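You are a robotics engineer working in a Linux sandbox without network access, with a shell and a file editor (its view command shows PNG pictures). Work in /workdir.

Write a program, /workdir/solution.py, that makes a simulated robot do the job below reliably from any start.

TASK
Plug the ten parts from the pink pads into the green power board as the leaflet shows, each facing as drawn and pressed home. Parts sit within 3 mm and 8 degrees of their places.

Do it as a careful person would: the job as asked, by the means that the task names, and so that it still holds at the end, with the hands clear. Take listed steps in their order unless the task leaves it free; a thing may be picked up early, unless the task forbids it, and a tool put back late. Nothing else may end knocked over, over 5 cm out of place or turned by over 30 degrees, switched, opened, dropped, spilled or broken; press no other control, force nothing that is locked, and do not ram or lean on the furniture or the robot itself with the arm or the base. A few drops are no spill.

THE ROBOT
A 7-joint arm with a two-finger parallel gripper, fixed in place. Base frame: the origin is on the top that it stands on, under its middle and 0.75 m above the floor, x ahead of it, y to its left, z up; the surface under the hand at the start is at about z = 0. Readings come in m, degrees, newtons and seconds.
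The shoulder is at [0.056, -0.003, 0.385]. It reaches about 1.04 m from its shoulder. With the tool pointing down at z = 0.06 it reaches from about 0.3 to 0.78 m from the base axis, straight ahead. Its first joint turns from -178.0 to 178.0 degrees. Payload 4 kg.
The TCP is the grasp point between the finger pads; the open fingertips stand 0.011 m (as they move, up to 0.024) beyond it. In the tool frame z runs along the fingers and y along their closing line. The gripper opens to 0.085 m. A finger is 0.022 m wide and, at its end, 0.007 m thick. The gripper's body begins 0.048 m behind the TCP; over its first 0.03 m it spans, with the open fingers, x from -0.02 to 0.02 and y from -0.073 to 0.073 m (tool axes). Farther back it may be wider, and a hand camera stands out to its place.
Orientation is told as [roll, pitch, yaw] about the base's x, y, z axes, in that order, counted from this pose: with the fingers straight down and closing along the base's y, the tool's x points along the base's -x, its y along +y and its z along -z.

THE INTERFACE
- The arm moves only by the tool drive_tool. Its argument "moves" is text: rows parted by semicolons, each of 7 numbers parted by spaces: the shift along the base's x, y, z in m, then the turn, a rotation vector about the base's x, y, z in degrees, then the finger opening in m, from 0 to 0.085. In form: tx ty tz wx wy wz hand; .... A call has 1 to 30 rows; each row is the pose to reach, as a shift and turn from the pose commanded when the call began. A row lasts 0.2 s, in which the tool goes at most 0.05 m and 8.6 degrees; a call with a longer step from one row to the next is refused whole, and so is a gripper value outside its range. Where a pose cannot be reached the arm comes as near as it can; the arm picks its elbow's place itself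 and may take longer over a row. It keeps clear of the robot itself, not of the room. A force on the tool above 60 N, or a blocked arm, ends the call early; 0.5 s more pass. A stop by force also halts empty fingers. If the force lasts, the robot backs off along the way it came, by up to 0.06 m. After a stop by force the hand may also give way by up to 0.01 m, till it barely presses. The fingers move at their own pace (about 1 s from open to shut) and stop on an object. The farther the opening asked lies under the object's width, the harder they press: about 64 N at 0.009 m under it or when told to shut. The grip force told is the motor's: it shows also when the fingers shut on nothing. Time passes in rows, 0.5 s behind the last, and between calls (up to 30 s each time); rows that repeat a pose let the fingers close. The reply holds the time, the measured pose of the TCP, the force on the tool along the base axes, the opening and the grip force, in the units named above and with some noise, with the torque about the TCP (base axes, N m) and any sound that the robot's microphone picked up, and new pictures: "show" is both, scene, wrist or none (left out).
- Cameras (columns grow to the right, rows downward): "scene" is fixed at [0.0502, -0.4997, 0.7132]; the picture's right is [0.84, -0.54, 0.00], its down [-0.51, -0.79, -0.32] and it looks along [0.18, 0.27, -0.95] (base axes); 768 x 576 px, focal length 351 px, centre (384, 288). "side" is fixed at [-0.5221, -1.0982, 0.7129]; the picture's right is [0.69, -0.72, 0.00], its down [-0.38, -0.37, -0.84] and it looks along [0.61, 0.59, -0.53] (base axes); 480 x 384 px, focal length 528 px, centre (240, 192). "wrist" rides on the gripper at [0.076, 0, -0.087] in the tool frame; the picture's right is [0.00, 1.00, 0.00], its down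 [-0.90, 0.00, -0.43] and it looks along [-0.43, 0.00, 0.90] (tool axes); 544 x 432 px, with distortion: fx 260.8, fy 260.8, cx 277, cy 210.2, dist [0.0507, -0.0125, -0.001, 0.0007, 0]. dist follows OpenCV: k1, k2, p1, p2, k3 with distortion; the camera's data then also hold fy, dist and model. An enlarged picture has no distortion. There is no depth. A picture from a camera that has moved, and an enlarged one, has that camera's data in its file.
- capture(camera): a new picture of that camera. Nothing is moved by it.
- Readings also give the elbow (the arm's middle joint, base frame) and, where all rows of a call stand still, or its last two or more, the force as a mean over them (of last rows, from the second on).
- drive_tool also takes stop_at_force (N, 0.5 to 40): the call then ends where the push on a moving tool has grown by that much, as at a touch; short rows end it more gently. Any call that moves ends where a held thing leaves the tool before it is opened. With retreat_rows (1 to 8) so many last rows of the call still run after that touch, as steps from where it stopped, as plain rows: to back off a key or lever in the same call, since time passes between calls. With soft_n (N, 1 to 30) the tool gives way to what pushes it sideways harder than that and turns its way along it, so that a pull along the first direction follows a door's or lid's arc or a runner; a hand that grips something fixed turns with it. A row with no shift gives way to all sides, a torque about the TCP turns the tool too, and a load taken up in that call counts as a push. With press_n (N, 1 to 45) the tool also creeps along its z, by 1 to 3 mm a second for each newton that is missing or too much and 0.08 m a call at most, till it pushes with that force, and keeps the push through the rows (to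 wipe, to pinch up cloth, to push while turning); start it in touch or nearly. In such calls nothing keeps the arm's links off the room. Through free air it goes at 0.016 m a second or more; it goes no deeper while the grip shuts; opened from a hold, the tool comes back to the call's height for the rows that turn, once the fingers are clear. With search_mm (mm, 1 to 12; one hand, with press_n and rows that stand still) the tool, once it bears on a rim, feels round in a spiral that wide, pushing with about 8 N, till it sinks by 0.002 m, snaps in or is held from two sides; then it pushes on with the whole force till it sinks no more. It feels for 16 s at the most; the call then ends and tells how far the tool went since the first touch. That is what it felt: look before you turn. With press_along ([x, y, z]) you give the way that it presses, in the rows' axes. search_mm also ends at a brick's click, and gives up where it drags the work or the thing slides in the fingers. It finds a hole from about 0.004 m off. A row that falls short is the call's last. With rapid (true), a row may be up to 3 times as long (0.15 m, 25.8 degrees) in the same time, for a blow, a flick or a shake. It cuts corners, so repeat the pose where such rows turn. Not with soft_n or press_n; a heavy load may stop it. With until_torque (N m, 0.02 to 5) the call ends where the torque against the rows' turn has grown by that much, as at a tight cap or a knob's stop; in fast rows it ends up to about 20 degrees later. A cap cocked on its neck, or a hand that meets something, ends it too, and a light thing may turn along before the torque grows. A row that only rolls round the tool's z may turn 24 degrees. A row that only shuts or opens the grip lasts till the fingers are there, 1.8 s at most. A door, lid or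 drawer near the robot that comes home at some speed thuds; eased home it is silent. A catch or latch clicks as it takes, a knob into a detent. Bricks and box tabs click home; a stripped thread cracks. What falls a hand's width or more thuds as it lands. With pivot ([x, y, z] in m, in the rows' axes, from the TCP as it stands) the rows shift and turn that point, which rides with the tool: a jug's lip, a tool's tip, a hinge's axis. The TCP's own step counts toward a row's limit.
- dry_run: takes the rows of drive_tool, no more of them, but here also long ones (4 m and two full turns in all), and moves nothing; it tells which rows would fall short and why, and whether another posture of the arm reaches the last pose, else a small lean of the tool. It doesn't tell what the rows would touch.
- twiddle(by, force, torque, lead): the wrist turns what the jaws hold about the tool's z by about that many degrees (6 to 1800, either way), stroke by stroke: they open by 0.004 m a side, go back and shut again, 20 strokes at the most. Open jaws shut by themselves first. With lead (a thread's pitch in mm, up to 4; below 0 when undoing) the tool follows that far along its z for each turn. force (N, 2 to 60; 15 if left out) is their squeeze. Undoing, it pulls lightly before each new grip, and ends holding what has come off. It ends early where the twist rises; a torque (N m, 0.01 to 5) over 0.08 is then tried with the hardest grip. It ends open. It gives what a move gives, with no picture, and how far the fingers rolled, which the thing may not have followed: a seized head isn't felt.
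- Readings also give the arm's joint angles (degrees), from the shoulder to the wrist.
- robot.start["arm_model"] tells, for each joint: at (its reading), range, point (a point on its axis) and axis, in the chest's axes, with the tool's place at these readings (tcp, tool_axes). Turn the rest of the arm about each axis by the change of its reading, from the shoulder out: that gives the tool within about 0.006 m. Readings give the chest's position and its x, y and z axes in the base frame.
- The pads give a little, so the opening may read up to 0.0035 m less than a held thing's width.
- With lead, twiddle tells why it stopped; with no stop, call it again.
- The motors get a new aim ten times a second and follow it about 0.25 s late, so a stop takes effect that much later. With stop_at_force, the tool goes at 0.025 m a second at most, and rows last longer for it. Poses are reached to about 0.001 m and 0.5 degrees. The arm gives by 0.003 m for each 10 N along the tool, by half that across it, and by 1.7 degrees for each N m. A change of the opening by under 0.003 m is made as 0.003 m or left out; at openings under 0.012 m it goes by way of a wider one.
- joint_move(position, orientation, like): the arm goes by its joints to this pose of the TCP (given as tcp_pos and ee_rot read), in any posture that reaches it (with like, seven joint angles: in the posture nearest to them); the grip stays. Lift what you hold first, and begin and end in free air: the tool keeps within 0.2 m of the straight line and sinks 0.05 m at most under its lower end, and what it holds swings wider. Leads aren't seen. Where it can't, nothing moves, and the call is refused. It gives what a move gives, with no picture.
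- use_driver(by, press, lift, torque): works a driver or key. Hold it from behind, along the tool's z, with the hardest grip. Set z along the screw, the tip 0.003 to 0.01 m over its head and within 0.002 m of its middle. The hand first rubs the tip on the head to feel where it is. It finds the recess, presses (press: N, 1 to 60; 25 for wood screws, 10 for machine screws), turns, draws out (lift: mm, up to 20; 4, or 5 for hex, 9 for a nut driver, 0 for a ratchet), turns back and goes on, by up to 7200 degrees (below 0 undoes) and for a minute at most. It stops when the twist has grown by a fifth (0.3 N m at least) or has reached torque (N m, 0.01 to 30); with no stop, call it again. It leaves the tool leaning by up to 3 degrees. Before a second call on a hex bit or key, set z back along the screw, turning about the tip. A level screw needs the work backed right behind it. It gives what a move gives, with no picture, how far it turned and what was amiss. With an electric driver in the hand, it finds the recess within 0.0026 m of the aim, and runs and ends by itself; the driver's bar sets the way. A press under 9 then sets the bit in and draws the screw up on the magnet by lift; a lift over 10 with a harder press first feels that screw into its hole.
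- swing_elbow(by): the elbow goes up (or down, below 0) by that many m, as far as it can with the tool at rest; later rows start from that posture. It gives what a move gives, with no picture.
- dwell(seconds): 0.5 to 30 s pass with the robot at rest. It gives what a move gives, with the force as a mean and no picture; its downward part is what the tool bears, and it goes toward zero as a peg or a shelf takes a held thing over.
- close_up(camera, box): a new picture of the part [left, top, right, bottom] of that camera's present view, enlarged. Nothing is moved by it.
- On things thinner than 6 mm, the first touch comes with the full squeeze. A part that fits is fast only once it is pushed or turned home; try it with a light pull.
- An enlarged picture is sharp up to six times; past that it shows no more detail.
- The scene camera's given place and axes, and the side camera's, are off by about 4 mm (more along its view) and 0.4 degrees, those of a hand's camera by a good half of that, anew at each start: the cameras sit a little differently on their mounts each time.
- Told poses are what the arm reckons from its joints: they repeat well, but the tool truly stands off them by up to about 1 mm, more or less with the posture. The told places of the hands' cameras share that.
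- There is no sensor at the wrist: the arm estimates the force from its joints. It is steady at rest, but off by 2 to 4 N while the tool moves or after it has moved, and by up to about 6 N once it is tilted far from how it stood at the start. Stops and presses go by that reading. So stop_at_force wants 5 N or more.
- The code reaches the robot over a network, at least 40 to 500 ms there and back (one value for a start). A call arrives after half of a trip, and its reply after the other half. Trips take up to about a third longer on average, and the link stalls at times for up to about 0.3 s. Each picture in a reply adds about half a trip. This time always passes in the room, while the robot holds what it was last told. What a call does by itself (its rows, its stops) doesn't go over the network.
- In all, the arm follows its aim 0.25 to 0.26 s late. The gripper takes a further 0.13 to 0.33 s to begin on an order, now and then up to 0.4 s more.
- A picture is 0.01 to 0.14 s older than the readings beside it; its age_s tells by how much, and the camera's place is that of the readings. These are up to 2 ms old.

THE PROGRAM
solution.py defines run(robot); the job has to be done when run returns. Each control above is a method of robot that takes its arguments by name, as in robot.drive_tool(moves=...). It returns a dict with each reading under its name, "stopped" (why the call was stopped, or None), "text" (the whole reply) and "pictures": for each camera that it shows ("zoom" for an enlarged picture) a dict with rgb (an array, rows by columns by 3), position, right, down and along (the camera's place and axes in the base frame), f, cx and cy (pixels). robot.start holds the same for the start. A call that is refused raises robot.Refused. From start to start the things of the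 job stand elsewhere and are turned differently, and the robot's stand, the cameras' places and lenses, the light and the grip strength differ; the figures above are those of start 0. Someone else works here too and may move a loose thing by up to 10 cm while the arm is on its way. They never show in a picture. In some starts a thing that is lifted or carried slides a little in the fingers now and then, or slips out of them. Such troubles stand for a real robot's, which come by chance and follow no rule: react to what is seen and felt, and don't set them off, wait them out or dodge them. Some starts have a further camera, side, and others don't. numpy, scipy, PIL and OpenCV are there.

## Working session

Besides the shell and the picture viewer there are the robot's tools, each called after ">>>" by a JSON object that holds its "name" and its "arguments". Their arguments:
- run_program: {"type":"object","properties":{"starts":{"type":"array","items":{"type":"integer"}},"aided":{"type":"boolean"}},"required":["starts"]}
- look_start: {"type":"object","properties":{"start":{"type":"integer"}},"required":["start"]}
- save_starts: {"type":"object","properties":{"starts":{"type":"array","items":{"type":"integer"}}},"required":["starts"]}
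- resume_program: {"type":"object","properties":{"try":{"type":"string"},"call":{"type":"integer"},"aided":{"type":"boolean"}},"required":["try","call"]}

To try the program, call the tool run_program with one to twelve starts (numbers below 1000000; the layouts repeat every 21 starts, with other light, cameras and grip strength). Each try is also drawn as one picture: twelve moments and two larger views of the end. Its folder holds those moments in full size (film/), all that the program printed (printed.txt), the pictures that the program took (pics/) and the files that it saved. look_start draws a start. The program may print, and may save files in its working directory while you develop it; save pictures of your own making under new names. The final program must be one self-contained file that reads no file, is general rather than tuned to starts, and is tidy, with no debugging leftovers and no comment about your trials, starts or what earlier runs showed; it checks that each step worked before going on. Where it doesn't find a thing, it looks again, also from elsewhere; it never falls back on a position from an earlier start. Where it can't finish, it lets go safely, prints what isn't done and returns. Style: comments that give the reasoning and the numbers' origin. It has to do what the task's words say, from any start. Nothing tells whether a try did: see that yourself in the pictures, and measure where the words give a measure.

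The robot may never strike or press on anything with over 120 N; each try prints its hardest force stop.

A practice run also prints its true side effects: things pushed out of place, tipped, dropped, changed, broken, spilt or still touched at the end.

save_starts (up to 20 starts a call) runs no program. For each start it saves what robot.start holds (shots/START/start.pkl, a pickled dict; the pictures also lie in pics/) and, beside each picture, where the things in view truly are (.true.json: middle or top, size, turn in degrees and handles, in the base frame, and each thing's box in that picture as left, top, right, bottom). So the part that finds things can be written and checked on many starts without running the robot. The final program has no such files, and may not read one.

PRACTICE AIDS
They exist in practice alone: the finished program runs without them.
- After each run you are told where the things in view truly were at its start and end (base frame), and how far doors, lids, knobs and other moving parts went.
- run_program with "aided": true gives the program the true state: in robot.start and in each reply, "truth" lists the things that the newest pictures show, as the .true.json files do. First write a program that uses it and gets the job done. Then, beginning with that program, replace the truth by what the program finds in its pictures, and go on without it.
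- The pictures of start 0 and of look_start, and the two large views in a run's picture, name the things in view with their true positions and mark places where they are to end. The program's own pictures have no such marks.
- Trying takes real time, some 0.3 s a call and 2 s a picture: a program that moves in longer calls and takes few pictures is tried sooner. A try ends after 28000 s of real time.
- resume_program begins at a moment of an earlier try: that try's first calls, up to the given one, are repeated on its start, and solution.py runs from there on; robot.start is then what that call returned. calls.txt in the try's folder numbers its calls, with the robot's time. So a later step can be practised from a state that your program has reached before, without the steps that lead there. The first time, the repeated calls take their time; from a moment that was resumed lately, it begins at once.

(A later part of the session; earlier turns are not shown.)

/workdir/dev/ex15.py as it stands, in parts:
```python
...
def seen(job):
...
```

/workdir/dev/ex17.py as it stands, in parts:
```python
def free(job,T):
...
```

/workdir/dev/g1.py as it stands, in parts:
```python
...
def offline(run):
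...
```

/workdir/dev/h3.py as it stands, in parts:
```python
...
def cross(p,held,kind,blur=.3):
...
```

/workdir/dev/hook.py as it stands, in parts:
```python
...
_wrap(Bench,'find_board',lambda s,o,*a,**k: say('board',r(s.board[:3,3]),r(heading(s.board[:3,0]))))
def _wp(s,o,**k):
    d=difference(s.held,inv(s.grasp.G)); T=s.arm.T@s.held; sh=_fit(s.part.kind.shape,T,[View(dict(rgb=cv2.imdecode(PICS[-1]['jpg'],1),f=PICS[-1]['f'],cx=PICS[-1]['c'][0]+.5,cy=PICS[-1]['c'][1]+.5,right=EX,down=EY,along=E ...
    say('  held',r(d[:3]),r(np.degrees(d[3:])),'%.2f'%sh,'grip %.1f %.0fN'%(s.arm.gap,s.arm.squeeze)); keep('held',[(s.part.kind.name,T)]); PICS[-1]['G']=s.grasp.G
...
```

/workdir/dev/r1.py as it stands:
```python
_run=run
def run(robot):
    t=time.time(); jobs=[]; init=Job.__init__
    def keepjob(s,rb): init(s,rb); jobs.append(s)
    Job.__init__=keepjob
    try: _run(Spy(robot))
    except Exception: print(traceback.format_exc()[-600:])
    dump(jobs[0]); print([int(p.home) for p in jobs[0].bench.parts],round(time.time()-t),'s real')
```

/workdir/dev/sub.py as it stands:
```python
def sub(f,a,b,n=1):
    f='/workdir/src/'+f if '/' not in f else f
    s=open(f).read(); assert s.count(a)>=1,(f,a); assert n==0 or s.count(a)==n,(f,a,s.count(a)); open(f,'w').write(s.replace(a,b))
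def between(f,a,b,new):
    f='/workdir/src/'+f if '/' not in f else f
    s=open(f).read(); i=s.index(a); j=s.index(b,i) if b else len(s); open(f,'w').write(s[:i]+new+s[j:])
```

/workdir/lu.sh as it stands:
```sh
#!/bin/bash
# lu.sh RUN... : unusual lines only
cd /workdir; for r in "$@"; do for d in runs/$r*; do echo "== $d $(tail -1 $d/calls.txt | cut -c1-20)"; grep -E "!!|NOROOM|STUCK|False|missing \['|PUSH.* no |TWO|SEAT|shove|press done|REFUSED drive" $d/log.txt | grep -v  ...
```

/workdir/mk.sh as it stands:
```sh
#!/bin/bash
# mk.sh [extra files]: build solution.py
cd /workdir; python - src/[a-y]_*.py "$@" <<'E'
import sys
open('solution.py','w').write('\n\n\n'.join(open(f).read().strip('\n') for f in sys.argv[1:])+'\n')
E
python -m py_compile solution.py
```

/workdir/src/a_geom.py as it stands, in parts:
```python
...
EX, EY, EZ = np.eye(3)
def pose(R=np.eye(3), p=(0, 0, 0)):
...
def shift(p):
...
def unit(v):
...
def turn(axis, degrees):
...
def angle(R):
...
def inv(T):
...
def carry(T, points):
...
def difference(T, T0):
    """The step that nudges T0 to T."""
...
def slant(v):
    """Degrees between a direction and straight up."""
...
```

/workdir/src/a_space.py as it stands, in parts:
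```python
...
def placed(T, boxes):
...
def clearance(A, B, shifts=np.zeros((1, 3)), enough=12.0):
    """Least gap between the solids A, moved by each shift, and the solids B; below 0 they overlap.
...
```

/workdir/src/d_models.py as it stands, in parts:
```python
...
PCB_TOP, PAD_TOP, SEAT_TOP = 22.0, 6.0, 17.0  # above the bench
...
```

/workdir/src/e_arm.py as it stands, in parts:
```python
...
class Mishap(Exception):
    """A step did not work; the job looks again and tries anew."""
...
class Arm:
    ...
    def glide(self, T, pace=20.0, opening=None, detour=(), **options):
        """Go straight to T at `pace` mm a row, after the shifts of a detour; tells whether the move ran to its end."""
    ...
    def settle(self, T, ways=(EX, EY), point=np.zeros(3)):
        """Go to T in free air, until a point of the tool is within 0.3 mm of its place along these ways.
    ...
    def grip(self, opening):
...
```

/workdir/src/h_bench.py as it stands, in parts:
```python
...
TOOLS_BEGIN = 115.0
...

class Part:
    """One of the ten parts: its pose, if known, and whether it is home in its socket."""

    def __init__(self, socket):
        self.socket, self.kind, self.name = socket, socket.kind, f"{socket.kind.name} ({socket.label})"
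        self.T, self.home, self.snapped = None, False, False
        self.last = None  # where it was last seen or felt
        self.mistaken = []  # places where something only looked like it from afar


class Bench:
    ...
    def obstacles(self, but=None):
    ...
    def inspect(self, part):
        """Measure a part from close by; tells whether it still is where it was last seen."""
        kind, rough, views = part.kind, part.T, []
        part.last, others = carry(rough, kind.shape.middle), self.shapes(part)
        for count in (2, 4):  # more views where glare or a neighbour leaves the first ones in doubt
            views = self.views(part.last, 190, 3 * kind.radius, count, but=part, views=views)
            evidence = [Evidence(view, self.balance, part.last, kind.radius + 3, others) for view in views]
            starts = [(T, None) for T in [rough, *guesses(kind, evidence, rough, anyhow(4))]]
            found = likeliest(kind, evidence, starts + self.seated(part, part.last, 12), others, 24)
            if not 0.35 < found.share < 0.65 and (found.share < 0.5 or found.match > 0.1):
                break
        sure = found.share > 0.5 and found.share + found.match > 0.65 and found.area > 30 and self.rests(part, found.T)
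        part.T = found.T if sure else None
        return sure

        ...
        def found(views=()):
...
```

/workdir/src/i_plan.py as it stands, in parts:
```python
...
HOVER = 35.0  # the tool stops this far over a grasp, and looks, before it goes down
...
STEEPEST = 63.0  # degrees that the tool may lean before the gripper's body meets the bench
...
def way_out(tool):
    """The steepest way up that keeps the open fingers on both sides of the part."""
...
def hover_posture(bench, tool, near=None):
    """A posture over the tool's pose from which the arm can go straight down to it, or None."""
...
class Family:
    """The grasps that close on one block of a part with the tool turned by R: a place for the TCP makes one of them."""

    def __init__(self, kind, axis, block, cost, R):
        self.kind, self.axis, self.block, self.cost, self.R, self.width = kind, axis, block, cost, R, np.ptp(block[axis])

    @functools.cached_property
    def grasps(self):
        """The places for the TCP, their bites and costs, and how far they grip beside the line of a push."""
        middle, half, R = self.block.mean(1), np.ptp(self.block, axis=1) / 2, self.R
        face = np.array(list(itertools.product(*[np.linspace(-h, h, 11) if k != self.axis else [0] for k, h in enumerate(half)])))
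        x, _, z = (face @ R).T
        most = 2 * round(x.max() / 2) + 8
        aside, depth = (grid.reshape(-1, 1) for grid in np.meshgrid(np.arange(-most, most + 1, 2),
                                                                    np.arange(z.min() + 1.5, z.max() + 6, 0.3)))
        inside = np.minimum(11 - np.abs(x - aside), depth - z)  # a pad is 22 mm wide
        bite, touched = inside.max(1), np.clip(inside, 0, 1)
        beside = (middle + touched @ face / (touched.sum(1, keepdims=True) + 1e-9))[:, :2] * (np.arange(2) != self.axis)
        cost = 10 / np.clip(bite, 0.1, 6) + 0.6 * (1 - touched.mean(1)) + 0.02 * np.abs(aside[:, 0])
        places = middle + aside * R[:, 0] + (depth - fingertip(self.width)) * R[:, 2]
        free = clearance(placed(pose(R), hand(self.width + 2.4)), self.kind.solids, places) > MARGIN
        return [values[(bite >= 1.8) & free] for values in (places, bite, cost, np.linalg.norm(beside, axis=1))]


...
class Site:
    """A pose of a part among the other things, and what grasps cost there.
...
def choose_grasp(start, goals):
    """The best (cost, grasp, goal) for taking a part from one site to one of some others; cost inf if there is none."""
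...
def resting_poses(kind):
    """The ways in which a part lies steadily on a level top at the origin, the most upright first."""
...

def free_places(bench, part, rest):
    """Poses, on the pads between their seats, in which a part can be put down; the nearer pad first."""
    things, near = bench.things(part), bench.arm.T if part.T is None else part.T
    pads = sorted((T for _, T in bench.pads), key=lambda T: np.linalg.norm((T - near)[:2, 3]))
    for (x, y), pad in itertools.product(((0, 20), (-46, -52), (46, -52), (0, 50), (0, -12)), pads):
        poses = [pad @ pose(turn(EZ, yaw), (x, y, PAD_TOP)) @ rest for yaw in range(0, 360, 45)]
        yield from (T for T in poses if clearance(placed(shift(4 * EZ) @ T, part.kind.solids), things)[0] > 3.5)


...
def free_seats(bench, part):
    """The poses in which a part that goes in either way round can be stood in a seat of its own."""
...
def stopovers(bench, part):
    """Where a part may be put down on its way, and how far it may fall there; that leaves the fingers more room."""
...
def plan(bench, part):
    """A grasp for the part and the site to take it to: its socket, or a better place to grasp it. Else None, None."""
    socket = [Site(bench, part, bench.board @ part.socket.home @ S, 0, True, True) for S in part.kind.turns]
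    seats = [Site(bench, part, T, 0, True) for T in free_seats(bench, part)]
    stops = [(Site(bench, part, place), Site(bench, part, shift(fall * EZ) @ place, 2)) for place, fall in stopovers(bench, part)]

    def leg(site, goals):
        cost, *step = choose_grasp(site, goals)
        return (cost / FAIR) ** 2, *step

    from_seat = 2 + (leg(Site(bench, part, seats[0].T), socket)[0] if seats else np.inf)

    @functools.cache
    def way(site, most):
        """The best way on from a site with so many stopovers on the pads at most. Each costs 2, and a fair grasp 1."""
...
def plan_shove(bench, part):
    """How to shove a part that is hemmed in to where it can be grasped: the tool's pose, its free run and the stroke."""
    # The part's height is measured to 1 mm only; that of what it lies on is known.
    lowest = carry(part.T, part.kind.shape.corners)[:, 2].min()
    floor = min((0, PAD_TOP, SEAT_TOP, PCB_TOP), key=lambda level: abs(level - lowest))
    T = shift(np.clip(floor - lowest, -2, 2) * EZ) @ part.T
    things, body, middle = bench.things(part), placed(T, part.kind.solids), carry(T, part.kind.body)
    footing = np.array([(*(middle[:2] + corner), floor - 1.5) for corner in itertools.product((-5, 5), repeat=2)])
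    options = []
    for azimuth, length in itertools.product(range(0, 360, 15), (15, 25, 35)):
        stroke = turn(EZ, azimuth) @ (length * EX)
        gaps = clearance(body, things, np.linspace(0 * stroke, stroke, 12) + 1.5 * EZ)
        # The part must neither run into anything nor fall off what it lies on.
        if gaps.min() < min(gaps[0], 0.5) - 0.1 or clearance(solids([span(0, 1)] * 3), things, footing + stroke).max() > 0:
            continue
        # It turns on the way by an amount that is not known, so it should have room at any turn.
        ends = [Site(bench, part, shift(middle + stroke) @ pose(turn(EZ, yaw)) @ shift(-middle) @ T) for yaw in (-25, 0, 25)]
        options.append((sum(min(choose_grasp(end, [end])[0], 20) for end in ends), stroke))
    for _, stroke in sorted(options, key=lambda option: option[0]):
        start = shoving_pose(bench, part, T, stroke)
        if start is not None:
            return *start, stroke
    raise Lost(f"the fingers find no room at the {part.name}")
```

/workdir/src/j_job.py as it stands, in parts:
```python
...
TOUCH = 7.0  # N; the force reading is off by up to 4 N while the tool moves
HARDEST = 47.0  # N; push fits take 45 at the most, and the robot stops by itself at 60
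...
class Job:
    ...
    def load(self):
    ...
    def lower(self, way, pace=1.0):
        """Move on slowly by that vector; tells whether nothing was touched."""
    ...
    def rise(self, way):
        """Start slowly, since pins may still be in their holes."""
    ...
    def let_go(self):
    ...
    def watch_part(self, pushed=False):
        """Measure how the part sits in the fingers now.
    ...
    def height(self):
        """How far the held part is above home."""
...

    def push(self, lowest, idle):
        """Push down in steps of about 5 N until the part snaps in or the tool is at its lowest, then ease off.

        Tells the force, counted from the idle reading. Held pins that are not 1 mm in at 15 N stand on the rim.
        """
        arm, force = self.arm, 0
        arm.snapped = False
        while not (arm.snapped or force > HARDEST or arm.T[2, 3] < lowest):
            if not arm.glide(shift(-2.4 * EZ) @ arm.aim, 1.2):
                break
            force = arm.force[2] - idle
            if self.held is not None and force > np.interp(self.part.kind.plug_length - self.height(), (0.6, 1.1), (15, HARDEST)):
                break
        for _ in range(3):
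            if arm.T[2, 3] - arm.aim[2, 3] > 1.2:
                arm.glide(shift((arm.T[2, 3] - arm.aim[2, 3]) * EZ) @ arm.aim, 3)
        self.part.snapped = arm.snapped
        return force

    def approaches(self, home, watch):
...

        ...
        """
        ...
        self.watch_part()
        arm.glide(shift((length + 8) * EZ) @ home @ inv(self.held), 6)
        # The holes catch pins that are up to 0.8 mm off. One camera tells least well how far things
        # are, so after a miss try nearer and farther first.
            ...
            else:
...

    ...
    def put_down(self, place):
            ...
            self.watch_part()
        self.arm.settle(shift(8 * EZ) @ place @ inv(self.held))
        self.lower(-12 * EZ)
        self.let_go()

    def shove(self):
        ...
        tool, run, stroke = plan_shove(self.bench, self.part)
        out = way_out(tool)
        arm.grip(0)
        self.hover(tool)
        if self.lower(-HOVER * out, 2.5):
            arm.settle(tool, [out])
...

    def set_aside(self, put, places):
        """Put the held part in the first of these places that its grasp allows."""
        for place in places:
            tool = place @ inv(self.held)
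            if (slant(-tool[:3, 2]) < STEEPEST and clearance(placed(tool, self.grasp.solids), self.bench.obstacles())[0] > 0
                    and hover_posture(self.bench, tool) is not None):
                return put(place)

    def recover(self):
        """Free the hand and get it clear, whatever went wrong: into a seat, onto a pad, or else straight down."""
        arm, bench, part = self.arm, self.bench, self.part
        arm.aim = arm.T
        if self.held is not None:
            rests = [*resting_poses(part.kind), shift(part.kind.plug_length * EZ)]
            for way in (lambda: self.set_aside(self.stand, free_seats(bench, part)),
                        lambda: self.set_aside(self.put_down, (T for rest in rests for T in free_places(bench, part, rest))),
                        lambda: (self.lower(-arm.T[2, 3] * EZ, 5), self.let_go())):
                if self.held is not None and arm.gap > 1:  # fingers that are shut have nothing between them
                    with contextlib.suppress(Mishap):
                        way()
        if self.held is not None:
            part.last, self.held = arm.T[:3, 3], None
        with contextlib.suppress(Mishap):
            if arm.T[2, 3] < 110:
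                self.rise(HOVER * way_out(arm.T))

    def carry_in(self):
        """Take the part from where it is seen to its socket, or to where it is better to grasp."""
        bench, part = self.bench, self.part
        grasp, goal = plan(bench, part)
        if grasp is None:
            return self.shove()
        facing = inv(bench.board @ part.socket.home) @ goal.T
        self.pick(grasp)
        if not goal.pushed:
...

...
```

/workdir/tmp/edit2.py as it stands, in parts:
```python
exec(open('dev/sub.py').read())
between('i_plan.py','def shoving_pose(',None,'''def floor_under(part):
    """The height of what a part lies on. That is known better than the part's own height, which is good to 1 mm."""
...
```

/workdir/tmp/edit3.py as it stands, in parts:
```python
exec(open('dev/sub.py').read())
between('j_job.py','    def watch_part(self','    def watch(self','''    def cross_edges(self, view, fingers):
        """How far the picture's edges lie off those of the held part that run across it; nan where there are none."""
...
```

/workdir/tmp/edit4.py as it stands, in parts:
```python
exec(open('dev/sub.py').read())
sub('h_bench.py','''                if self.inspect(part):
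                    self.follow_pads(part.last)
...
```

```bash
cd /workdir && cp -r src keep/src_048 && cat > /tmp/e.py <<'E'
exec(open('dev/sub.py').read())
sub('j_job.py','''        Tells the force, counted from the idle reading. Held pins that are not 1 mm in at 15 N stand on the rim.
        """''','''        Tells the force, counted from the idle reading.
        """''')
sub('j_job.py','''            if self.held is not None and force > np.interp(self.part.kind.plug_length - self.height(), (0.6, 1.1), (15, HARDEST)):
                break
''','''            if self.held is not None and not arm.snapped and self.is_on_rim(force):
                break
''')
sub('j_job.py','''    def push(self, lowest, idle):''','''    def is_on_rim(self, force):
        """Pins in their holes sink by 1 mm under a light push. On the rim they don't, or the part tips in the fingers."""
        if force > 20:
            with contextlib.suppress(Unseen):
                self.watch_part(pushed=True)
        depth, lean = self.part.kind.plug_length - self.height(), slant((self.arm.T @ self.held)[:3, 2])
        return force > np.interp(depth, (0.2, 0.6, 1.1), (10, 15, HARDEST)) or lean > 7

    def push(self, lowest, idle):''')
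sub('j_job.py','''        arm.glide(shift((length + 8) * EZ) @ home @ inv(self.held), 6)
''','''        arm.glide(shift((length + 8) * EZ) @ home @ inv(self.held), 5, stop_at_force=TOUCH)
''')
sub('j_job.py','''        self.arm.settle(shift(8 * EZ) @ place @ inv(self.held))
        self.lower(-12 * EZ)
''','''        over = shift(8 * EZ) @ place @ inv(self.held)
        if not self.arm.glide(over, 5, stop_at_force=TOUCH):
            self.rise(HOVER * EZ)
            raise Mishap(f"something lies where the {self.part.name} was to go")
        self.arm.settle(over)
        self.lower(-12 * EZ)
''')
between('j_job.py','    def set_aside(self, put, places):','    def carry_in(self):','''    def set_aside(self, put, places):
        """Put the held part in the first of these places that its grasp allows and that proves to be free."""
        tried = []
        for place in places:
            # Fingers that are shut have nothing between them.
            if self.held is None or self.arm.gap < 1 or len(tried) == 3:
                return
            tool = place @ inv(self.held)
            if (all(np.linalg.norm((place - other)[:2, 3]) > 25 for other in tried) and slant(-tool[:3, 2]) < STEEPEST
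                    and clearance(placed(tool, self.grasp.solids), self.bench.obstacles())[0] > 0
                    and hover_posture(self.bench, tool) is not None):
                tried.append(place)
                with contextlib.suppress(Mishap):
                    put(place)

    def recover(self):
        """Free the hand and get it clear, whatever went wrong: into a seat, onto a pad, or else straight down."""
        arm, bench, part = self.arm, self.bench, self.part
        arm.aim = arm.T
        if self.held is not None:
            rests = [*resting_poses(part.kind), shift(part.kind.plug_length * EZ)]
            self.set_aside(self.stand, free_seats(bench, part))
            self.set_aside(self.put_down, (T for rest in rests for T in free_places(bench, part, rest)))
        if self.held is not None and arm.gap >= 1:
            with contextlib.suppress(Mishap):
                self.lower(-arm.T[2, 3] * EZ, 5)
                self.let_go()
        if self.held is not None:
            part.last, self.held = arm.T[:3, 3], None
        with contextlib.suppress(Mishap):
            if arm.T[2, 3] < 110:
                self.rise(HOVER * way_out(arm.T))

''')
sub('h_bench.py','''        part.T = found.T if sure else None
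''','''        part.T = settled(kind, found.T) if sure else None
''')
# move resting_poses next to the bench and add settled()
s=open('src/i_plan.py').read(); i=s.index('@functools.cache\ndef resting_poses'); j=s.index('def free_places'); block=s[i:j]
open('src/i_plan.py','w').write(s[:i]+s[j:])
sub('h_bench.py','class Part:\n',block+'''def settled(kind, T):
    """A part that is seen about flat on the bench or a pad lies exactly so; the views tell it to 1 mm only."""
    up = min((T[:3, :3] @ rest[2, :3] for rest in resting_poses(kind)), key=slant)
    middle = carry(T, kind.body)
    flat = shift(middle) @ pose(turn(np.cross(up, EZ), slant(up))) @ shift(-middle) @ T
    sink = min(carry(flat, kind.shape.corners)[:, 2].min() - np.array([0, PAD_TOP]), key=abs)
    return shift(-sink * EZ) @ flat if slant(up) < 5 and abs(sink) < 1.3 else T


class Part:
''')
sub('i_plan.py','''    stops = [(Site(bench, part, place), Site(bench, part, shift(fall * EZ) @ place, 2)) for place, fall in stopovers(bench, part)]
''','''    stops = [(Site(bench, part, place), Site(bench, part, shift(fall * EZ) @ place, 2)) for place, fall in stopovers(bench, part)
             if np.linalg.norm((place - part.T)[:3, 3]) > 8 or angle(inv(place) @ part.T) > 20]  # not as it lies already
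''')
E
python /tmp/e.py && ./mk.sh && cat dev/lib.py | head -20 && cat > /tmp/q.py <<'E'
exec(open('/workdir/dev/g1.py').read())
for k in KIND.values():
    print(k.name,[(round(slant(T[:3,2])),round(T[2,3],1)) for T in resting_poses(k)])
# every inspected pose of recent runs: what does settling do?
for d in sorted(glob.glob('/workdir/runs/04[6-9]*')):
    D=pickle.load(open(d+'/log.pkl','rb')); seen=set(); out=[]
    for p in D['P']:
        if p['tag']=='insp':
            n,T=p['items'][0]; key=tuple(T[:3,3].round(3))
            if key in seen: continue
            seen.add(key); k=[k for k in KIND.values() if k.name==n][0]; S=settled(k,T)
            if S is not T: e=difference(S@shift(k.body),T@shift(k.body)); out.append('%s%.1f/%.0f'%(n[:3],e[2],angle(inv(S)@T)))
            elif slant(T[:3,2])>20: out.append('(%s z%.1f t%.0f)'%(n[:3],carry(T,k.shape.corners)[:,2].min(),slant(T[:3,2])))
    print(d[-3:],' '.join(out))
E
python /tmp/q.py
```

```text
import pickle,glob,json,sys,os,time
for _f in sorted(glob.glob('/workdir/src/[a-y]_*.py')): exec(compile(open(_f).read(),_f,'exec'))
exec(open('/workdir/dev/mont.py').read())
np.set_printoptions(precision=2,suppress=True,linewidth=170)
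def draw(view,shape,T,others=(),img=None,blur=.2):
    im=view.rgb.copy() if img is None else img
    m=Matches(shape,T,view,.6,others)
    if not len(m.points): return im
    g,w,met=m.gaps(T,blur)
    for p,k in zip(m.pixels,met):
        cv2.circle(im,(int(p[0]*16+.5),int(p[1]*16+.5)),18,(0,255,255) if k>.4 else (255,60,0),-1,cv2.LINE_AA,4)
    return im
def crop(im,view,T,shape,half=170):
    c=view.project(carry(T,shape.middle)).astype(int); im=cv2.copyMakeBorder(im,600,600,600,600,0); c=np.clip(c,-300,800)+600
    return im[c[1]-half:c[1]+half,c[0]-half:c[0]+half]
def calibrate(make,P,groups,free,reaches=(1.5,1,.6,.5,.4),pri=.02,verbose=True,pitch=1.):
    """groups: list of dict(T=object pose, views=[View], others=..). Each view gets own small pose offset."""
    P=dict(P)
    for reach in reaches:
        S=Shape(make(P),pitch); dS=[]
controller [(0, np.float64(6.0)), (178, np.float64(7.5))]
display [(0, np.float64(6.0)), (180, np.float64(8.0))]
driver [(0, np.float64(6.0)), (101, np.float64(8.4)), (101, np.float64(8.4)), (104, np.float64(10.9)), (131, np.float64(12.5)), (180, np.float64(14.9))]
radio [(90, np.float64(3.0)), (90, np.float64(1.6))]
relay [(90, np.float64(10.8)), (90, np.float64(7.5)), (90, np.float64(10.8)), (90, np.float64(7.5)), (180, np.float64(24.1))]
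red fuse [(86, np.float64(1.9)), (86, np.float64(1.9)), (180, np.float64(12.6))]
blue fuse [(86, np.float64(1.9)), (86, np.float64(1.9)), (180, np.float64(12.6))]
terminal plug [(90, np.float64(6.4)), (90, np.float64(6.4)), (90, np.float64(10.4)), (90, np.float64(10.4)), (180, np.float64(15.0))]
228 (rel z-0.7 t98) blu-0.4/1 blu0.5/1 blu-0.3/1 blu0.4/1 blu0.3/1 blu-0.3/1 blu0.2/1 blu-0.1/1 blu0.3/1 blu-0.0/1 blu-0.2/1 ter-0.0/0
236 rel0.1/2 blu-0.0/1 blu0.1/1 blu0.0/1 blu0.2/1 blu0.2/1 blu0.2/1 blu0.3/1 blu0.0/1 blu0.5/1 blu0.1/1 blu0.1/1 blu0.2/1 ter-0.0/0
238 (rel z-0.1 t99) (rel z3.5 t92) blu0.7/2 (blu z-1.5 t88) ter0.7/1 ter-0.1/0 ter-0.0/0
244 (rel z0.1 t100) rel-0.1/1 (red z22.3 t116) red0.0/1 (blu z-0.2 t107) blu-0.1/1 blu0.1/2 (ter z0.3 t98) ter0.1/0
249 (rel z0.4 t98) rel-0.5/1 blu-0.5/1 blu-0.8/1 blu-0.6/2 blu-0.4/1 ter-0.4/0
251 con0.1/1 rel0.3/1 rel-0.0/1 blu-0.2/1 blu-0.0/1 ter-0.4/0 ter-0.4/0
257 con0.2/0 (dis z22.4 t180) (dis z6.0 t104) (dis z5.7 t101) rel-0.1/1 rel0.1/3 blu-0.1/1 (blu z2.3 t87) blu0.5/1 blu-0.1/1 blu-0.3/1 ter-0.2/0 ter-0.4/0
259 dri-0.3/1 (rel z0.3 t99) rel-0.6/2 blu-0.1/2 blu-0.1/1 blu-0.3/1 blu-0.4/1 blu-0.1/1 blu-0.1/1 blu-0.3/1 ter-0.5/0 ter-0.8/0
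252 con0.2/1 (blu z0.4 t107) (blu z5.7 t35) ter-0.4/0 ter-0.3/0
253 (dis z-0.4 t41) dri0.2/1 dri-0.1/1 (rel z0.1 t90) rel0.5/1 blu0.3/3 blu-0.0/1 (ter z0.6 t90) ter-0.1/1
254 con-0.1/0 dri0.1/0 dri-0.1/0 rad0.7/2 rad0.6/1 rad0.3/1 rad0.7/1 rad0.5/1 rad0.6/1 rad0.1/1 rad0.6/1 rad0.6/1 rad0.3/1 rad0.2/1 (rel z0.3 t102) rel0.2/1 blu-0.0/1 blu-0.1/1 (ter z0.4 t82)
255 rel-0.3/1 rel0.4/1 (blu z-0.0 t103) blu0.3/1 ter-0.2/0
256 con0.9/0 (dri z13.9 t66) (rel z-1.5 t106) rel0.0/1 (blu z2.6 t88) (blu z7.3 t87) (blu z4.5 t86) blu0.1/1 blu-0.4/1 (blu z3.4 t86) ter0.5/0 (dri z2.4 t112) dri0.5/1 dri1.2/1 dri1.0/1 dri1.2/2 dri0.1/1 dri-0.5/1 dri-0.2/1 dri-0.2/1 dri-0.0/1 dri-0.4/1 dri-0.5/1 dri0.1/1 dri-0.4/1 (blu z3.7 t87) blu0.2/1 dri0.0/1 dri1.1/1 (dri z-1.5 t100) dri-0.2/1 dri1.0/1 dri-0.3/1 dri-0.4/1 dri-0.2/1 dri-0.1/1 dri0.3/1 dri-0.0/1 dri0.4/1
258 con0.0/1 rel-0.1/1 rel-0.4/2 blu-0.7/1 blu-0.2/1 ter-0.9/1
```

```bash
cd /workdir && ./lu.sh 048_start256 | awk -F'[][]' '$2>=1290' | cut -c1-100 | head -60
```

```text
[1292] PLAN NOROOM driver [241.3,-300.9,7.9] 2s
[1303] shove done
[1325] PLAN NOROOM driver [255.0,-333.3,7.3] 1s
[1334] shove done
[1339] PLAN NOROOM driver [255.3,-334.0,7.1] 1s
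[1347] shove done
[1352] PLAN NOROOM driver [253.9,-334.3,8.2] 1s
[1360] shove done
[1365] PLAN NOROOM driver [253.9,-334.5,8.8] 1s
[1373] shove done
[1378] PLAN NOROOM driver [253.9,-334.2,8.5] 1s
[1386] shove done
[1391] PLAN NOROOM driver [253.8,-334.2,8.5] 1s
[1399] shove done
[1404] PLAN NOROOM driver [254.2,-334.4,8.4] 1s
[1412] shove done
[1417] PLAN NOROOM driver [253.9,-334.5,8.8] 1s
[1425] shove done
[1430] PLAN NOROOM driver [254.1,-334.4,8.9] 1s
[1438] shove done
[1443] PLAN NOROOM driver [253.9,-334.2,8.3] 1s
[1451] shove done
[1456] PLAN NOROOM driver [254.1,-334.3,8.7] 1s
[1464] shove done
[1470] PLAN NOROOM blue fuse [99.4,-639.6,6.0] 1s
[1482] shove done
[1487] PLAN blue fuse at [121.6,-639.6,7.8] tilt87 SEAT 10s w19.1 bite2.1 ax0 lean 47/40 camup
[1593] PLAN NOROOM driver [256.9,-333.6,8.3] 1s
[1601] shove done
[1613] PLAN NOROOM driver [255.4,-333.6,7.2] 2s
[1622] shove done
[1627] PLAN NOROOM driver [255.2,-333.8,7.0] 1s
[1635] shove done
[1640] PLAN NOROOM driver [256.2,-333.8,8.6] 1s
[1648] shove done
[1653] PLAN NOROOM driver [255.1,-333.9,7.4] 1s
[1661] shove done
[1666] PLAN NOROOM driver [253.8,-334.5,8.7] 1s
[1674] shove done
[1679] PLAN NOROOM driver [254.1,-334.4,8.7] 1s
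[1687] shove done
[1692] PLAN NOROOM driver [253.7,-334.3,8.5] 2s
[1700] shove done
[1705] PLAN NOROOM driver [253.8,-334.1,8.4] 2s
[1713] shove done
[1718] PLAN NOROOM driver [253.8,-334.5,8.0] 2s
[1726] shove done
[1731] PLAN NOROOM driver [253.8,-334.5,8.4] 1s
[1739] shove done
[1744] PLAN NOROOM driver [253.5,-334.2,8.0] 1s
[1752] shove done
```

```bash
cd /workdir && cat > /tmp/e.py <<'E'
exec(open('dev/sub.py').read())
sub('i_plan.py','''        options.append((sum(min(choose_grasp(end, [end])[0], 20) for end in ends), stroke))
''','''        cost = sum(min(choose_grasp(end, [end])[0], 20) for end in ends)
        # It had better go away from the tools, and not the way that it would not go before.
        cost += 0.2 * max(abs(carry(inv(bench.row), middle + stroke)[1]) - TOOLS_BEGIN, 0)
        cost += 10 * sum(np.linalg.norm(place - T[:3, 3]) < 6 and way @ unit(stroke) > 0.8 for place, way in part.shoves)
        options.append((cost, stroke))
''')
sub('h_bench.py','''        self.mistaken = []  # places where something only looked like it from afar
''','''        self.mistaken = []  # places where something only looked like it from afar
        self.shoves = []  # from where, and which way, it has been shoved
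''')
sub('j_job.py','''        out = way_out(tool)
        arm.grip(0)
''','''        out = way_out(tool)
        self.part.shoves.append((self.part.T[:3, 3], unit(stroke)))
        arm.grip(0)
''')
E
python /tmp/e.py && cat > /tmp/q.py <<'E'
exec(open('/workdir/dev/g1.py').read())
b,D=offline('048_start256'); part=b.parts[2]
print([(p.name,p.home) for p in b.parts if not p.home])
for c in (1290,1323):
    part=[p for p in b.parts if not p.home][0]
    p=min([p for p in D['P'] if p['tag']=='insp'],key=lambda p:abs(p['call']-c)); part.T=settled(part.kind,p['items'][0][1]); part.shoves=[]
    for k in range(4):
        t=time.time(); g,s=plan(b,part); print(part.T[:3,3],'aside',round(carry(inv(b.row),part.T[:3,3])[1]),g is not None,round(time.time()-t))
        if g is not None: break
        tool,run,stroke=plan_shove(b,part); print('  stroke',stroke,'lean',round(slant(-tool[:3,2])),round(time.time()-t)); part.T=shift(stroke)@part.T
E
python /tmp/q.py; python dev/v.py 048_start256 1286r 1290r 1323r 1333r
```

```text
[('driver (DRIVE A)', False)]
[ 241.29 -300.96    8.45] aside 216 False 2
  stroke [ -0. -35.   0.] lean 30 37
[ 241.29 -335.96    8.45] aside 214 False 1
  stroke [ -0. -35.   0.] lean 30 36
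[ 241.29 -370.96    8.45] aside 211 False 1
  stroke [ -0. -35.   0.] lean 30 37
[ 241.29 -405.96    8.45] aside 209 False 1
  stroke [-9.06 33.81  0.  ] lean 30 34
[ 254.98 -333.36    8.45] aside 227 False 1
  stroke [14.49  3.88  0.  ] lean 30 48
[ 269.47 -329.47    8.45] aside 242 False 1Traceback (most recent call last):
  File "/tmp/q.py", line 10, in <module>
    tool,run,stroke=plan_shove(b,part); print('  stroke',stroke,'lean',round(slant(-tool[:3,2])),round(time.time()-t)); part.T=shift(stroke)@part.T
                    ~~~~~~~~~~^^^^^^^^
  File "/workdir/src/i_plan.py", line 257, in plan_shove
    raise Lost(f"the fingers find no room at the {part.name}")
Lost: the fingers find no room at the driver (DRIVE A)
```

View /workdir/pics/m1.png

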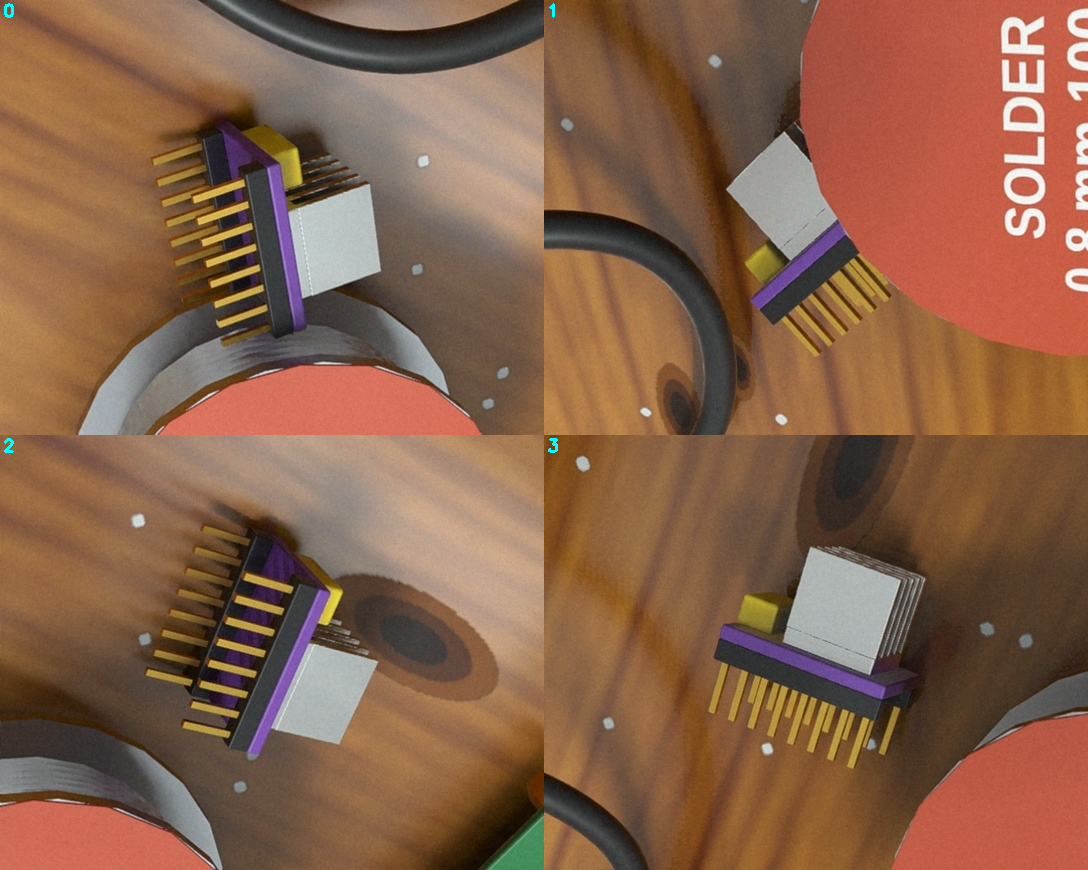

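```bash
cd /workdir && sed -i 's/^def _wp(s,o,\*\*k):/def _wp(s,o,**k):\n    if CUR[0] is not None: CURVE.append("[%.0f\/%.1f]"%(slant((s.arm.T@s.held)[:3,2]),s.height())); keep("held",[(s.part.kind.name,s.arm.T@s.held)]); return/' dev/hook.py && ./mk.sh dev/hook.py dev/r1.py && cp -r src keep/src_049
```

```text
(no output)
```

>>> {"name": "run_program", "arguments": {"starts": [260,261,262,263,264,277]}}

```text
start 260: the program ran to its end; ended at 1211 s after 722 calls; force stops 0; side effects: none; picture: runs/049_start260/film.png
truly, at the start (base frame, m): power board middle [0.028, -0.424, 0.016], turned -96.0 degrees; controller module middle [0.115, -0.17, 0.018], turned -91.0 degrees; display module middle [0.11, -0.245, 0.018], turned -1.0 degrees; driver module middle [0.061, -0.16, 0.022], turned -1.0 degrees; driver module middle [0.036, -0.265, 0.014], turned -44.0 degrees; radio module middle [0.006, -0.201, 0.03], turned -91.0 degrees; relay middle [0.02, -0.577, 0.014], turned 20.0 degrees; relay middle [0.108, -0.688, 0.025], turned -1.0 degrees; red blade fuse middle [0.054, -0.687, 0.02], turned -91.0 degrees; blue blade fuse middle [0.022, -0.61, 0.008], turned 173.0 degrees; terminal plug middle [0.027, -0.688, 0.013], turned -45.0 degrees; relay pad middle [0.059, -0.645, 0.009], turned -91.0 degrees; module pad middle [0.063, -0.202, 0.011], turned -91.0 degrees; lamp circuit board middle [0.225, -0.42, 0.011], turned -99.0 degrees; solder reel middle [0.215, -0.325, 0.011], turned -90.0 degrees; pliers middle [0.208, -0.583, 0.008], turned -73.0 degrees
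truly, at the end (base frame, m): power board middle [0.027, -0.424, 0.016], turned -96.0 degrees; controller module middle [0.063, -0.365, 0.032], turned -96.0 degrees; display module middle [0.006, -0.36, 0.032], turned -97.0 degrees; driver module middle [0.0, -0.414, 0.035], turned -96.0 degrees; driver module middle [0.06, -0.42, 0.035], turned -96.0 degrees; radio module middle [0.066, -0.463, 0.044], turned -97.0 degrees; relay middle [0.026, -0.458, 0.039], turned -96.0 degrees; relay middle [-0.016, -0.454, 0.039], turned -96.0 degrees; red blade fuse middle [0.061, -0.506, 0.034], turned -96.0 degrees; blue blade fuse middle [0.023, -0.502, 0.034], turned 85.0 degrees; terminal plug middle [-0.02, -0.498, 0.035], turned -95.0 degrees; pin header offcut middle [0.176, -0.361, 0.001], turned -110.0 degrees; lamp circuit board middle [0.225, -0.42, 0.011], turned -99.0 degrees; solder reel middle [0.215, -0.325, 0.011], turned -90.0 degrees; pin header offcut middle [0.273, -0.481, 0.001], turned -60.0 degrees; brass wool middle [0.33, -0.39, 0.022], slid to -0.0 (shut 0.0, open 0.012)
truly, parts that move: brass wool slides from 0 (shut) to 12 (open) mm: -0 at the start, -0 to -0 on the way, -0 at the end; rover switch turns from -10 (shut) to 10 (open) degrees: -10 at the start, -10 to -10 on the way, -10 at the end
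All ten parts are plugged in.
[1, 1, 1, 1, 1, 1, 1, 1, 1, 1] 1600 s real

start 261: the program ran to its end; ended at 1257 s after 757 calls; force stops 0; side effects: none; picture: runs/049_start261/film.png
truly, at the start (base frame, m): power board middle [0.066, -0.431, 0.016], turned -92.0 degrees; controller module middle [0.088, -0.17, 0.018], turned -85.0 degrees; display module middle [0.113, -0.275, 0.012], turned 127.0 degrees; driver module middle [0.033, -0.165, 0.022], turned 5.0 degrees; driver module middle [0.035, -0.25, 0.022], turned -85.0 degrees; radio module middle [-0.018, -0.213, 0.03], turned -85.0 degrees; relay middle [0.068, -0.601, 0.014], turned 0.0 degrees; relay middle [0.095, -0.687, 0.025], turned 0.0 degrees; red blade fuse middle [0.041, -0.687, 0.02], turned -90.0 degrees; blue blade fuse middle [0.105, -0.572, 0.008], turned 24.0 degrees; terminal plug middle [-0.014, -0.597, 0.013], turned 144.0 degrees; relay pad middle [0.045, -0.645, 0.009], turned -90.0 degrees; pin header offcut middle [0.176, -0.361, 0.001], turned -110.0 degrees; lamp circuit board middle [0.225, -0.42, 0.011], turned -99.0 degrees; pliers middle [0.208, -0.583, 0.008], turned -73.0 degrees; module pad middle [0.039, -0.207, 0.011], turned -85.0 degrees
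truly, at the end (base frame, m): power board middle [0.066, -0.431, 0.016], turned -92.0 degrees; controller module middle [0.098, -0.37, 0.032], turned -92.0 degrees; display module middle [0.04, -0.368, 0.032], turned -92.0 degrees; driver module middle [0.038, -0.422, 0.035], turned -92.0 degrees; driver module middle [0.098, -0.425, 0.035], turned -92.0 degrees; radio module middle [0.107, -0.467, 0.044], turned -93.0 degrees; relay middle [0.025, -0.464, 0.039], turned -93.0 degrees; relay middle [0.067, -0.465, 0.039], turned -92.0 degrees; red blade fuse middle [0.105, -0.511, 0.034], turned 88.0 degrees; blue blade fuse middle [0.067, -0.509, 0.034], turned 88.0 degrees; terminal plug middle [0.023, -0.508, 0.035], turned -92.0 degrees; pin header offcut middle [0.176, -0.361, 0.001], turned -110.0 degrees; module pad middle [0.04, -0.207, 0.011], turned -84.0 degrees; lamp circuit board middle [0.225, -0.42, 0.011], turned -99.0 degrees; solder reel middle [0.215, -0.325, 0.011], turned -90.0 degrees; relay pad middle [0.045, -0.645, 0.009], turned -90.0 degrees
truly, parts that move: brass wool slides from 0 (shut) to 12 (open) mm: -0 at the start, -0 to -0 on the way, -0 at the end; caster ball turns from 0 (shut) to 360 (open) degrees: 0 at the start, 0 to 0 on the way, 0 at the end
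the terminal plug (POWER) has slid too far in the fingers; looking again
All ten parts are plugged in.
[1, 1, 1, 1, 1, 1, 1, 1, 1, 1] 1642 s real

start 262: the program ran to its end; ended at 1721 s after 1043 calls; force stops 1, the hardest at 60 N; side effects: none; picture: runs/049_start262/film.png
truly, at the start (base frame, m): power board middle [0.067, -0.421, 0.016], turned -84.0 degrees; controller module middle [0.086, -0.176, 0.018], turned -92.0 degrees; display module middle [0.079, -0.251, 0.018], turned -2.0 degrees; driver module middle [0.033, -0.165, 0.022], turned -2.0 degrees; driver module middle [0.023, -0.248, 0.022], turned -92.0 degrees; radio module middle [-0.024, -0.205, 0.03], turned -92.0 degrees; relay middle [0.021, -0.647, 0.014], turned 147.0 degrees; relay middle [0.101, -0.684, 0.025], turned -4.0 degrees; red blade fuse middle [0.048, -0.68, 0.02], turned -94.0 degrees; blue blade fuse middle [-0.031, -0.682, 0.007], turned -92.0 degrees; terminal plug middle [0.034, -0.567, 0.013], turned -167.0 degrees; soldering station switch middle [0.458, -0.19, 0.091], turned to -10.0 degrees (shut -10.0, open 10.0); soldering iron middle [0.404, -0.31, 0.036], turned 0.0 degrees; brass wool middle [0.33, -0.39, 0.022], slid to -0.0 (shut 0.0, open 0.012); soldering iron stand middle [0.42, -0.31, 0.025], turned -90.0 degrees; temperature dial middle [0.423, -0.182, 0.024], turned to -120.0 degrees (shut -120.0, open 120.0)
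truly, at the end (base frame, m): power board middle [0.067, -0.422, 0.016], turned -84.0 degrees; controller module middle [0.09, -0.356, 0.032], turned -83.0 degrees; display module middle [0.032, -0.364, 0.032], turned -84.0 degrees; driver module middle [0.038, -0.417, 0.035], turned -84.0 degrees; driver module middle [0.098, -0.411, 0.035], turned -84.0 degrees; radio module middle [0.113, -0.451, 0.044], turned -84.0 degrees; relay middle [0.073, -0.455, 0.039], turned -84.0 degrees; relay middle [0.031, -0.46, 0.039], turned -84.0 degrees; red blade fuse middle [0.117, -0.495, 0.034], turned -84.0 degrees; blue blade fuse middle [0.08, -0.499, 0.034], turned -83.0 degrees; terminal plug middle [0.036, -0.504, 0.035], turned -84.0 degrees; lamp circuit board middle [0.225, -0.42, 0.011], turned -99.0 degrees; pin header offcut middle [0.176, -0.361, 0.001], turned -110.0 degrees; solder reel middle [0.215, -0.325, 0.011], turned -90.0 degrees; pin header offcut middle [0.273, -0.481, 0.001], turned -60.0 degrees; brass wool middle [0.33, -0.39, 0.022], slid to -0.0 (shut 0.0, open 0.012)
truly, parts that move: soldering station switch turns from -10 (shut) to 10 (open) degrees: -10 at the start, -10 to -10 on the way, -10 at the end; brass wool slides from 0 (shut) to 12 (open) mm: -0 at the start, -0 to -0 on the way, -0 at the end; temperature dial turns from -120 (shut) to 120 (open) degrees: -120 at the start, -120 to -120 on the way, -120 at the end; rover switch turns from -10 (shut) to 10 (open) degrees: -10 at the start, -10 to -10 on the way, -10 at the end
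the radio (RADIO) sticks where it is; looking again
the radio (RADIO) sticks where it is; looking again
the part slipped out of the fingers; looking again
the fingers did not close on the blue fuse (15 A) as they should; looking again
All ten parts are plugged in.
[1, 1, 1, 1, 1, 1, 1, 1, 1, 1] 2165 s real

start 263: the program ran to its end; ended at 1179 s after 760 calls; force stops 0; side effects: none; picture: runs/049_start263/film.png
truly, at the start (base frame, m): power board middle [0.062, -0.439, 0.016], turned -94.0 degrees; controller module middle [0.093, -0.178, 0.018], turned -97.0 degrees; display module middle [0.08, -0.252, 0.018], turned -7.0 degrees; driver module middle [0.04, -0.163, 0.022], turned -7.0 degrees; driver module middle [0.025, -0.246, 0.022], turned -97.0 degrees; radio module middle [-0.019, -0.198, 0.03], turned -97.0 degrees; relay middle [0.121, -0.601, 0.014], turned -99.0 degrees; relay middle [0.095, -0.687, 0.025], turned 0.0 degrees; red blade fuse middle [0.041, -0.687, 0.02], turned -90.0 degrees; blue blade fuse middle [-0.024, -0.661, 0.008], turned 1.0 degrees; terminal plug middle [-0.002, -0.696, 0.013], turned 40.0 degrees; module pad middle [0.038, -0.205, 0.011], turned -97.0 degrees; relay pad middle [0.045, -0.645, 0.009], turned -90.0 degrees
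truly, at the end (base frame, m): power board middle [0.062, -0.44, 0.016], turned -94.0 degrees; controller module middle [0.097, -0.38, 0.032], turned -94.0 degrees; display module middle [0.039, -0.376, 0.032], turned -94.0 degrees; driver module middle [0.035, -0.43, 0.035], turned -94.0 degrees; driver module middle [0.095, -0.435, 0.035], turned -94.0 degrees; radio module middle [0.102, -0.477, 0.044], turned -96.0 degrees; relay middle [0.062, -0.474, 0.039], turned -94.0 degrees; relay middle [0.02, -0.471, 0.039], turned -94.0 degrees; red blade fuse middle [0.098, -0.521, 0.034], turned 86.0 degrees; blue blade fuse middle [0.061, -0.518, 0.034], turned 86.0 degrees; terminal plug middle [0.017, -0.515, 0.035], turned -95.0 degrees; relay pad middle [0.045, -0.645, 0.009], turned -90.0 degrees; pliers middle [0.208, -0.583, 0.008], turned -73.0 degrees; lamp circuit board middle [0.225, -0.42, 0.011], turned -99.0 degrees; pin header offcut middle [0.176, -0.361, 0.001], turned -110.0 degrees; pin header offcut middle [0.273, -0.481, 0.001], turned -60.0 degrees
truly, parts that move: brass wool slides from 0 (shut) to 12 (open) mm: -0 at the start, -0 to -0 on the way, -0 at the end
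the tool fell short of its place; looking again
All ten parts are plugged in.
[1, 1, 1, 1, 1, 1, 1, 1, 1, 1] 1593 s real

start 264: the program ran to its end; ended at 1695 s after 973 calls; force stops 0; side effects: none; picture: runs/049_start264/film.png
truly, at the start (base frame, m): power board middle [0.064, -0.42, 0.016], turned -86.0 degrees; controller module middle [0.076, -0.172, 0.018], turned -85.0 degrees; display module middle [0.079, -0.246, 0.018], turned 5.0 degrees; driver module middle [0.021, -0.168, 0.022], turned 5.0 degrees; driver module middle [0.023, -0.252, 0.022], turned -85.0 degrees; radio module middle [-0.029, -0.215, 0.03], turned -85.0 degrees; relay middle [-0.018, -0.577, 0.014], turned 73.0 degrees; relay middle [0.107, -0.687, 0.025], turned 1.0 degrees; red blade fuse middle [0.053, -0.688, 0.02], turned -89.0 degrees; blue blade fuse middle [0.026, -0.686, 0.008], turned -155.0 degrees; terminal plug middle [0.096, -0.558, 0.008], turned 161.0 degrees; lamp circuit board middle [0.225, -0.42, 0.011], turned -99.0 degrees; pin header offcut middle [0.273, -0.481, 0.001], turned -60.0 degrees; pin header offcut middle [0.29, -0.464, 0.001], turned 10.0 degrees; brass wool middle [0.33, -0.39, 0.022], slid to -0.0 (shut 0.0, open 0.012); brass tip cleaner middle [0.33, -0.39, 0.015], turned -90.0 degrees
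truly, at the end (base frame, m): power board middle [0.064, -0.422, 0.016], turned -86.0 degrees; controller module middle [0.089, -0.357, 0.032], turned -86.0 degrees; display module middle [0.031, -0.362, 0.032], turned -86.0 degrees; driver module middle [0.035, -0.416, 0.035], turned -86.0 degrees; driver module middle [0.095, -0.412, 0.035], turned -86.0 degrees; radio module middle [0.109, -0.452, 0.044], turned -86.0 degrees; relay middle [0.068, -0.455, 0.039], turned -86.0 degrees; relay middle [0.026, -0.458, 0.039], turned -86.0 degrees; red blade fuse middle [0.111, -0.497, 0.034], turned -86.0 degrees; blue blade fuse middle [0.074, -0.499, 0.034], turned -86.0 degrees; terminal plug middle [0.03, -0.503, 0.036], turned -86.0 degrees; pin header offcut middle [0.176, -0.361, 0.001], turned -110.0 degrees; lamp circuit board middle [0.225, -0.42, 0.011], turned -99.0 degrees; pliers middle [0.208, -0.583, 0.008], turned -73.0 degrees; solder reel middle [0.215, -0.325, 0.011], turned -90.0 degrees; relay pad middle [0.056, -0.646, 0.009], turned -89.0 degrees
truly, parts that move: brass wool slides from 0 (shut) to 12 (open) mm: -0 at the start, -0 to -0 on the way, -0 at the end; rover switch turns from -10 (shut) to 10 (open) degrees: -10 at the start, -10 to -10 on the way, -10 at the end
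the tool fell short of its place; looking again
the fingers find no room at the blue fuse (15 A); looking again
the fingers find no room at the blue fuse (15 A)
All ten parts are plugged in.
[1, 1, 1, 1, 1, 1, 1, 1, 1, 1] 2281 s real

start 277: the program ran to its end; ended at 2276 s after 1146 calls; force stops 0; side effects: none; picture: runs/049_start277/film.png
truly, at the start (base frame, m): power board middle [0.018, -0.434, 0.016], turned -89.0 degrees; controller module middle [0.064, -0.172, 0.018], turned -86.0 degrees; display module middle [0.065, -0.247, 0.018], turned 4.0 degrees; driver module middle [0.009, -0.167, 0.022], turned 4.0 degrees; driver module middle [0.009, -0.251, 0.022], turned -86.0 degrees; radio module middle [-0.042, -0.212, 0.03], turned -86.0 degrees; relay middle [0.126, -0.731, 0.012], turned -29.0 degrees; relay middle [0.093, -0.686, 0.025], turned -1.0 degrees; red blade fuse middle [0.039, -0.684, 0.02], turned -91.0 degrees; blue blade fuse middle [-0.026, -0.71, 0.008], turned 68.0 degrees; terminal plug middle [0.035, -0.616, 0.013], turned -97.0 degrees; soldering station switch middle [0.458, -0.19, 0.091], turned to -10.0 degrees (shut -10.0, open 10.0); soldering iron middle [0.404, -0.31, 0.036], turned 0.0 degrees; fume extractor switch middle [0.52, -0.495, 0.149], turned to -10.0 degrees (shut -10.0, open 10.0); brass wool middle [0.33, -0.39, 0.022], slid to -0.0 (shut 0.0, open 0.012); brass tip cleaner middle [0.33, -0.39, 0.015], turned -90.0 degrees
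truly, at the end (base frame, m): power board middle [0.018, -0.435, 0.016], turned -89.0 degrees; controller module middle [0.047, -0.372, 0.032], turned -89.0 degrees; display module middle [-0.011, -0.374, 0.032], turned -89.0 degrees; driver module middle [-0.01, -0.428, 0.035], turned -89.0 degrees; driver module middle [0.05, -0.426, 0.035], turned -89.0 degrees; radio module middle [0.061, -0.468, 0.044], turned -89.0 degrees; relay middle [-0.022, -0.47, 0.039], turned -88.0 degrees; relay middle [0.021, -0.469, 0.039], turned -89.0 degrees; red blade fuse middle [0.061, -0.512, 0.034], turned -89.0 degrees; blue blade fuse middle [0.023, -0.513, 0.034], turned 91.0 degrees; terminal plug middle [-0.021, -0.514, 0.035], turned -88.0 degrees; module pad middle [0.014, -0.208, 0.011], turned -86.0 degrees; pin header offcut middle [0.176, -0.361, 0.001], turned -110.0 degrees; relay pad middle [0.044, -0.642, 0.009], turned -92.0 degrees; lamp circuit board middle [0.225, -0.42, 0.011], turned -99.0 degrees; solder reel middle [0.215, -0.325, 0.011], turned -90.0 degrees
truly, parts that move: soldering station switch turns from -10 (shut) to 10 (open) degrees: -10 at the start, -10 to -10 on the way, -10 at the end; fume extractor switch turns from -10 (shut) to 10 (open) degrees: -10 at the start, -10 to -10 on the way, -10 at the end; brass wool slides from 0 (shut) to 12 (open) mm: -0 at the start, -0 to -0 on the way, -0 at the end; rover switch turns from -10 (shut) to 10 (open) degrees: -10 at the start, -10 to -10 on the way, -10 at the end
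the board is not where it was; looking again
the board is not where it was; looking again
All ten parts are plugged in.
[1, 1, 1, 1, 1, 1, 1, 1, 1, 1] 2822 s real
```

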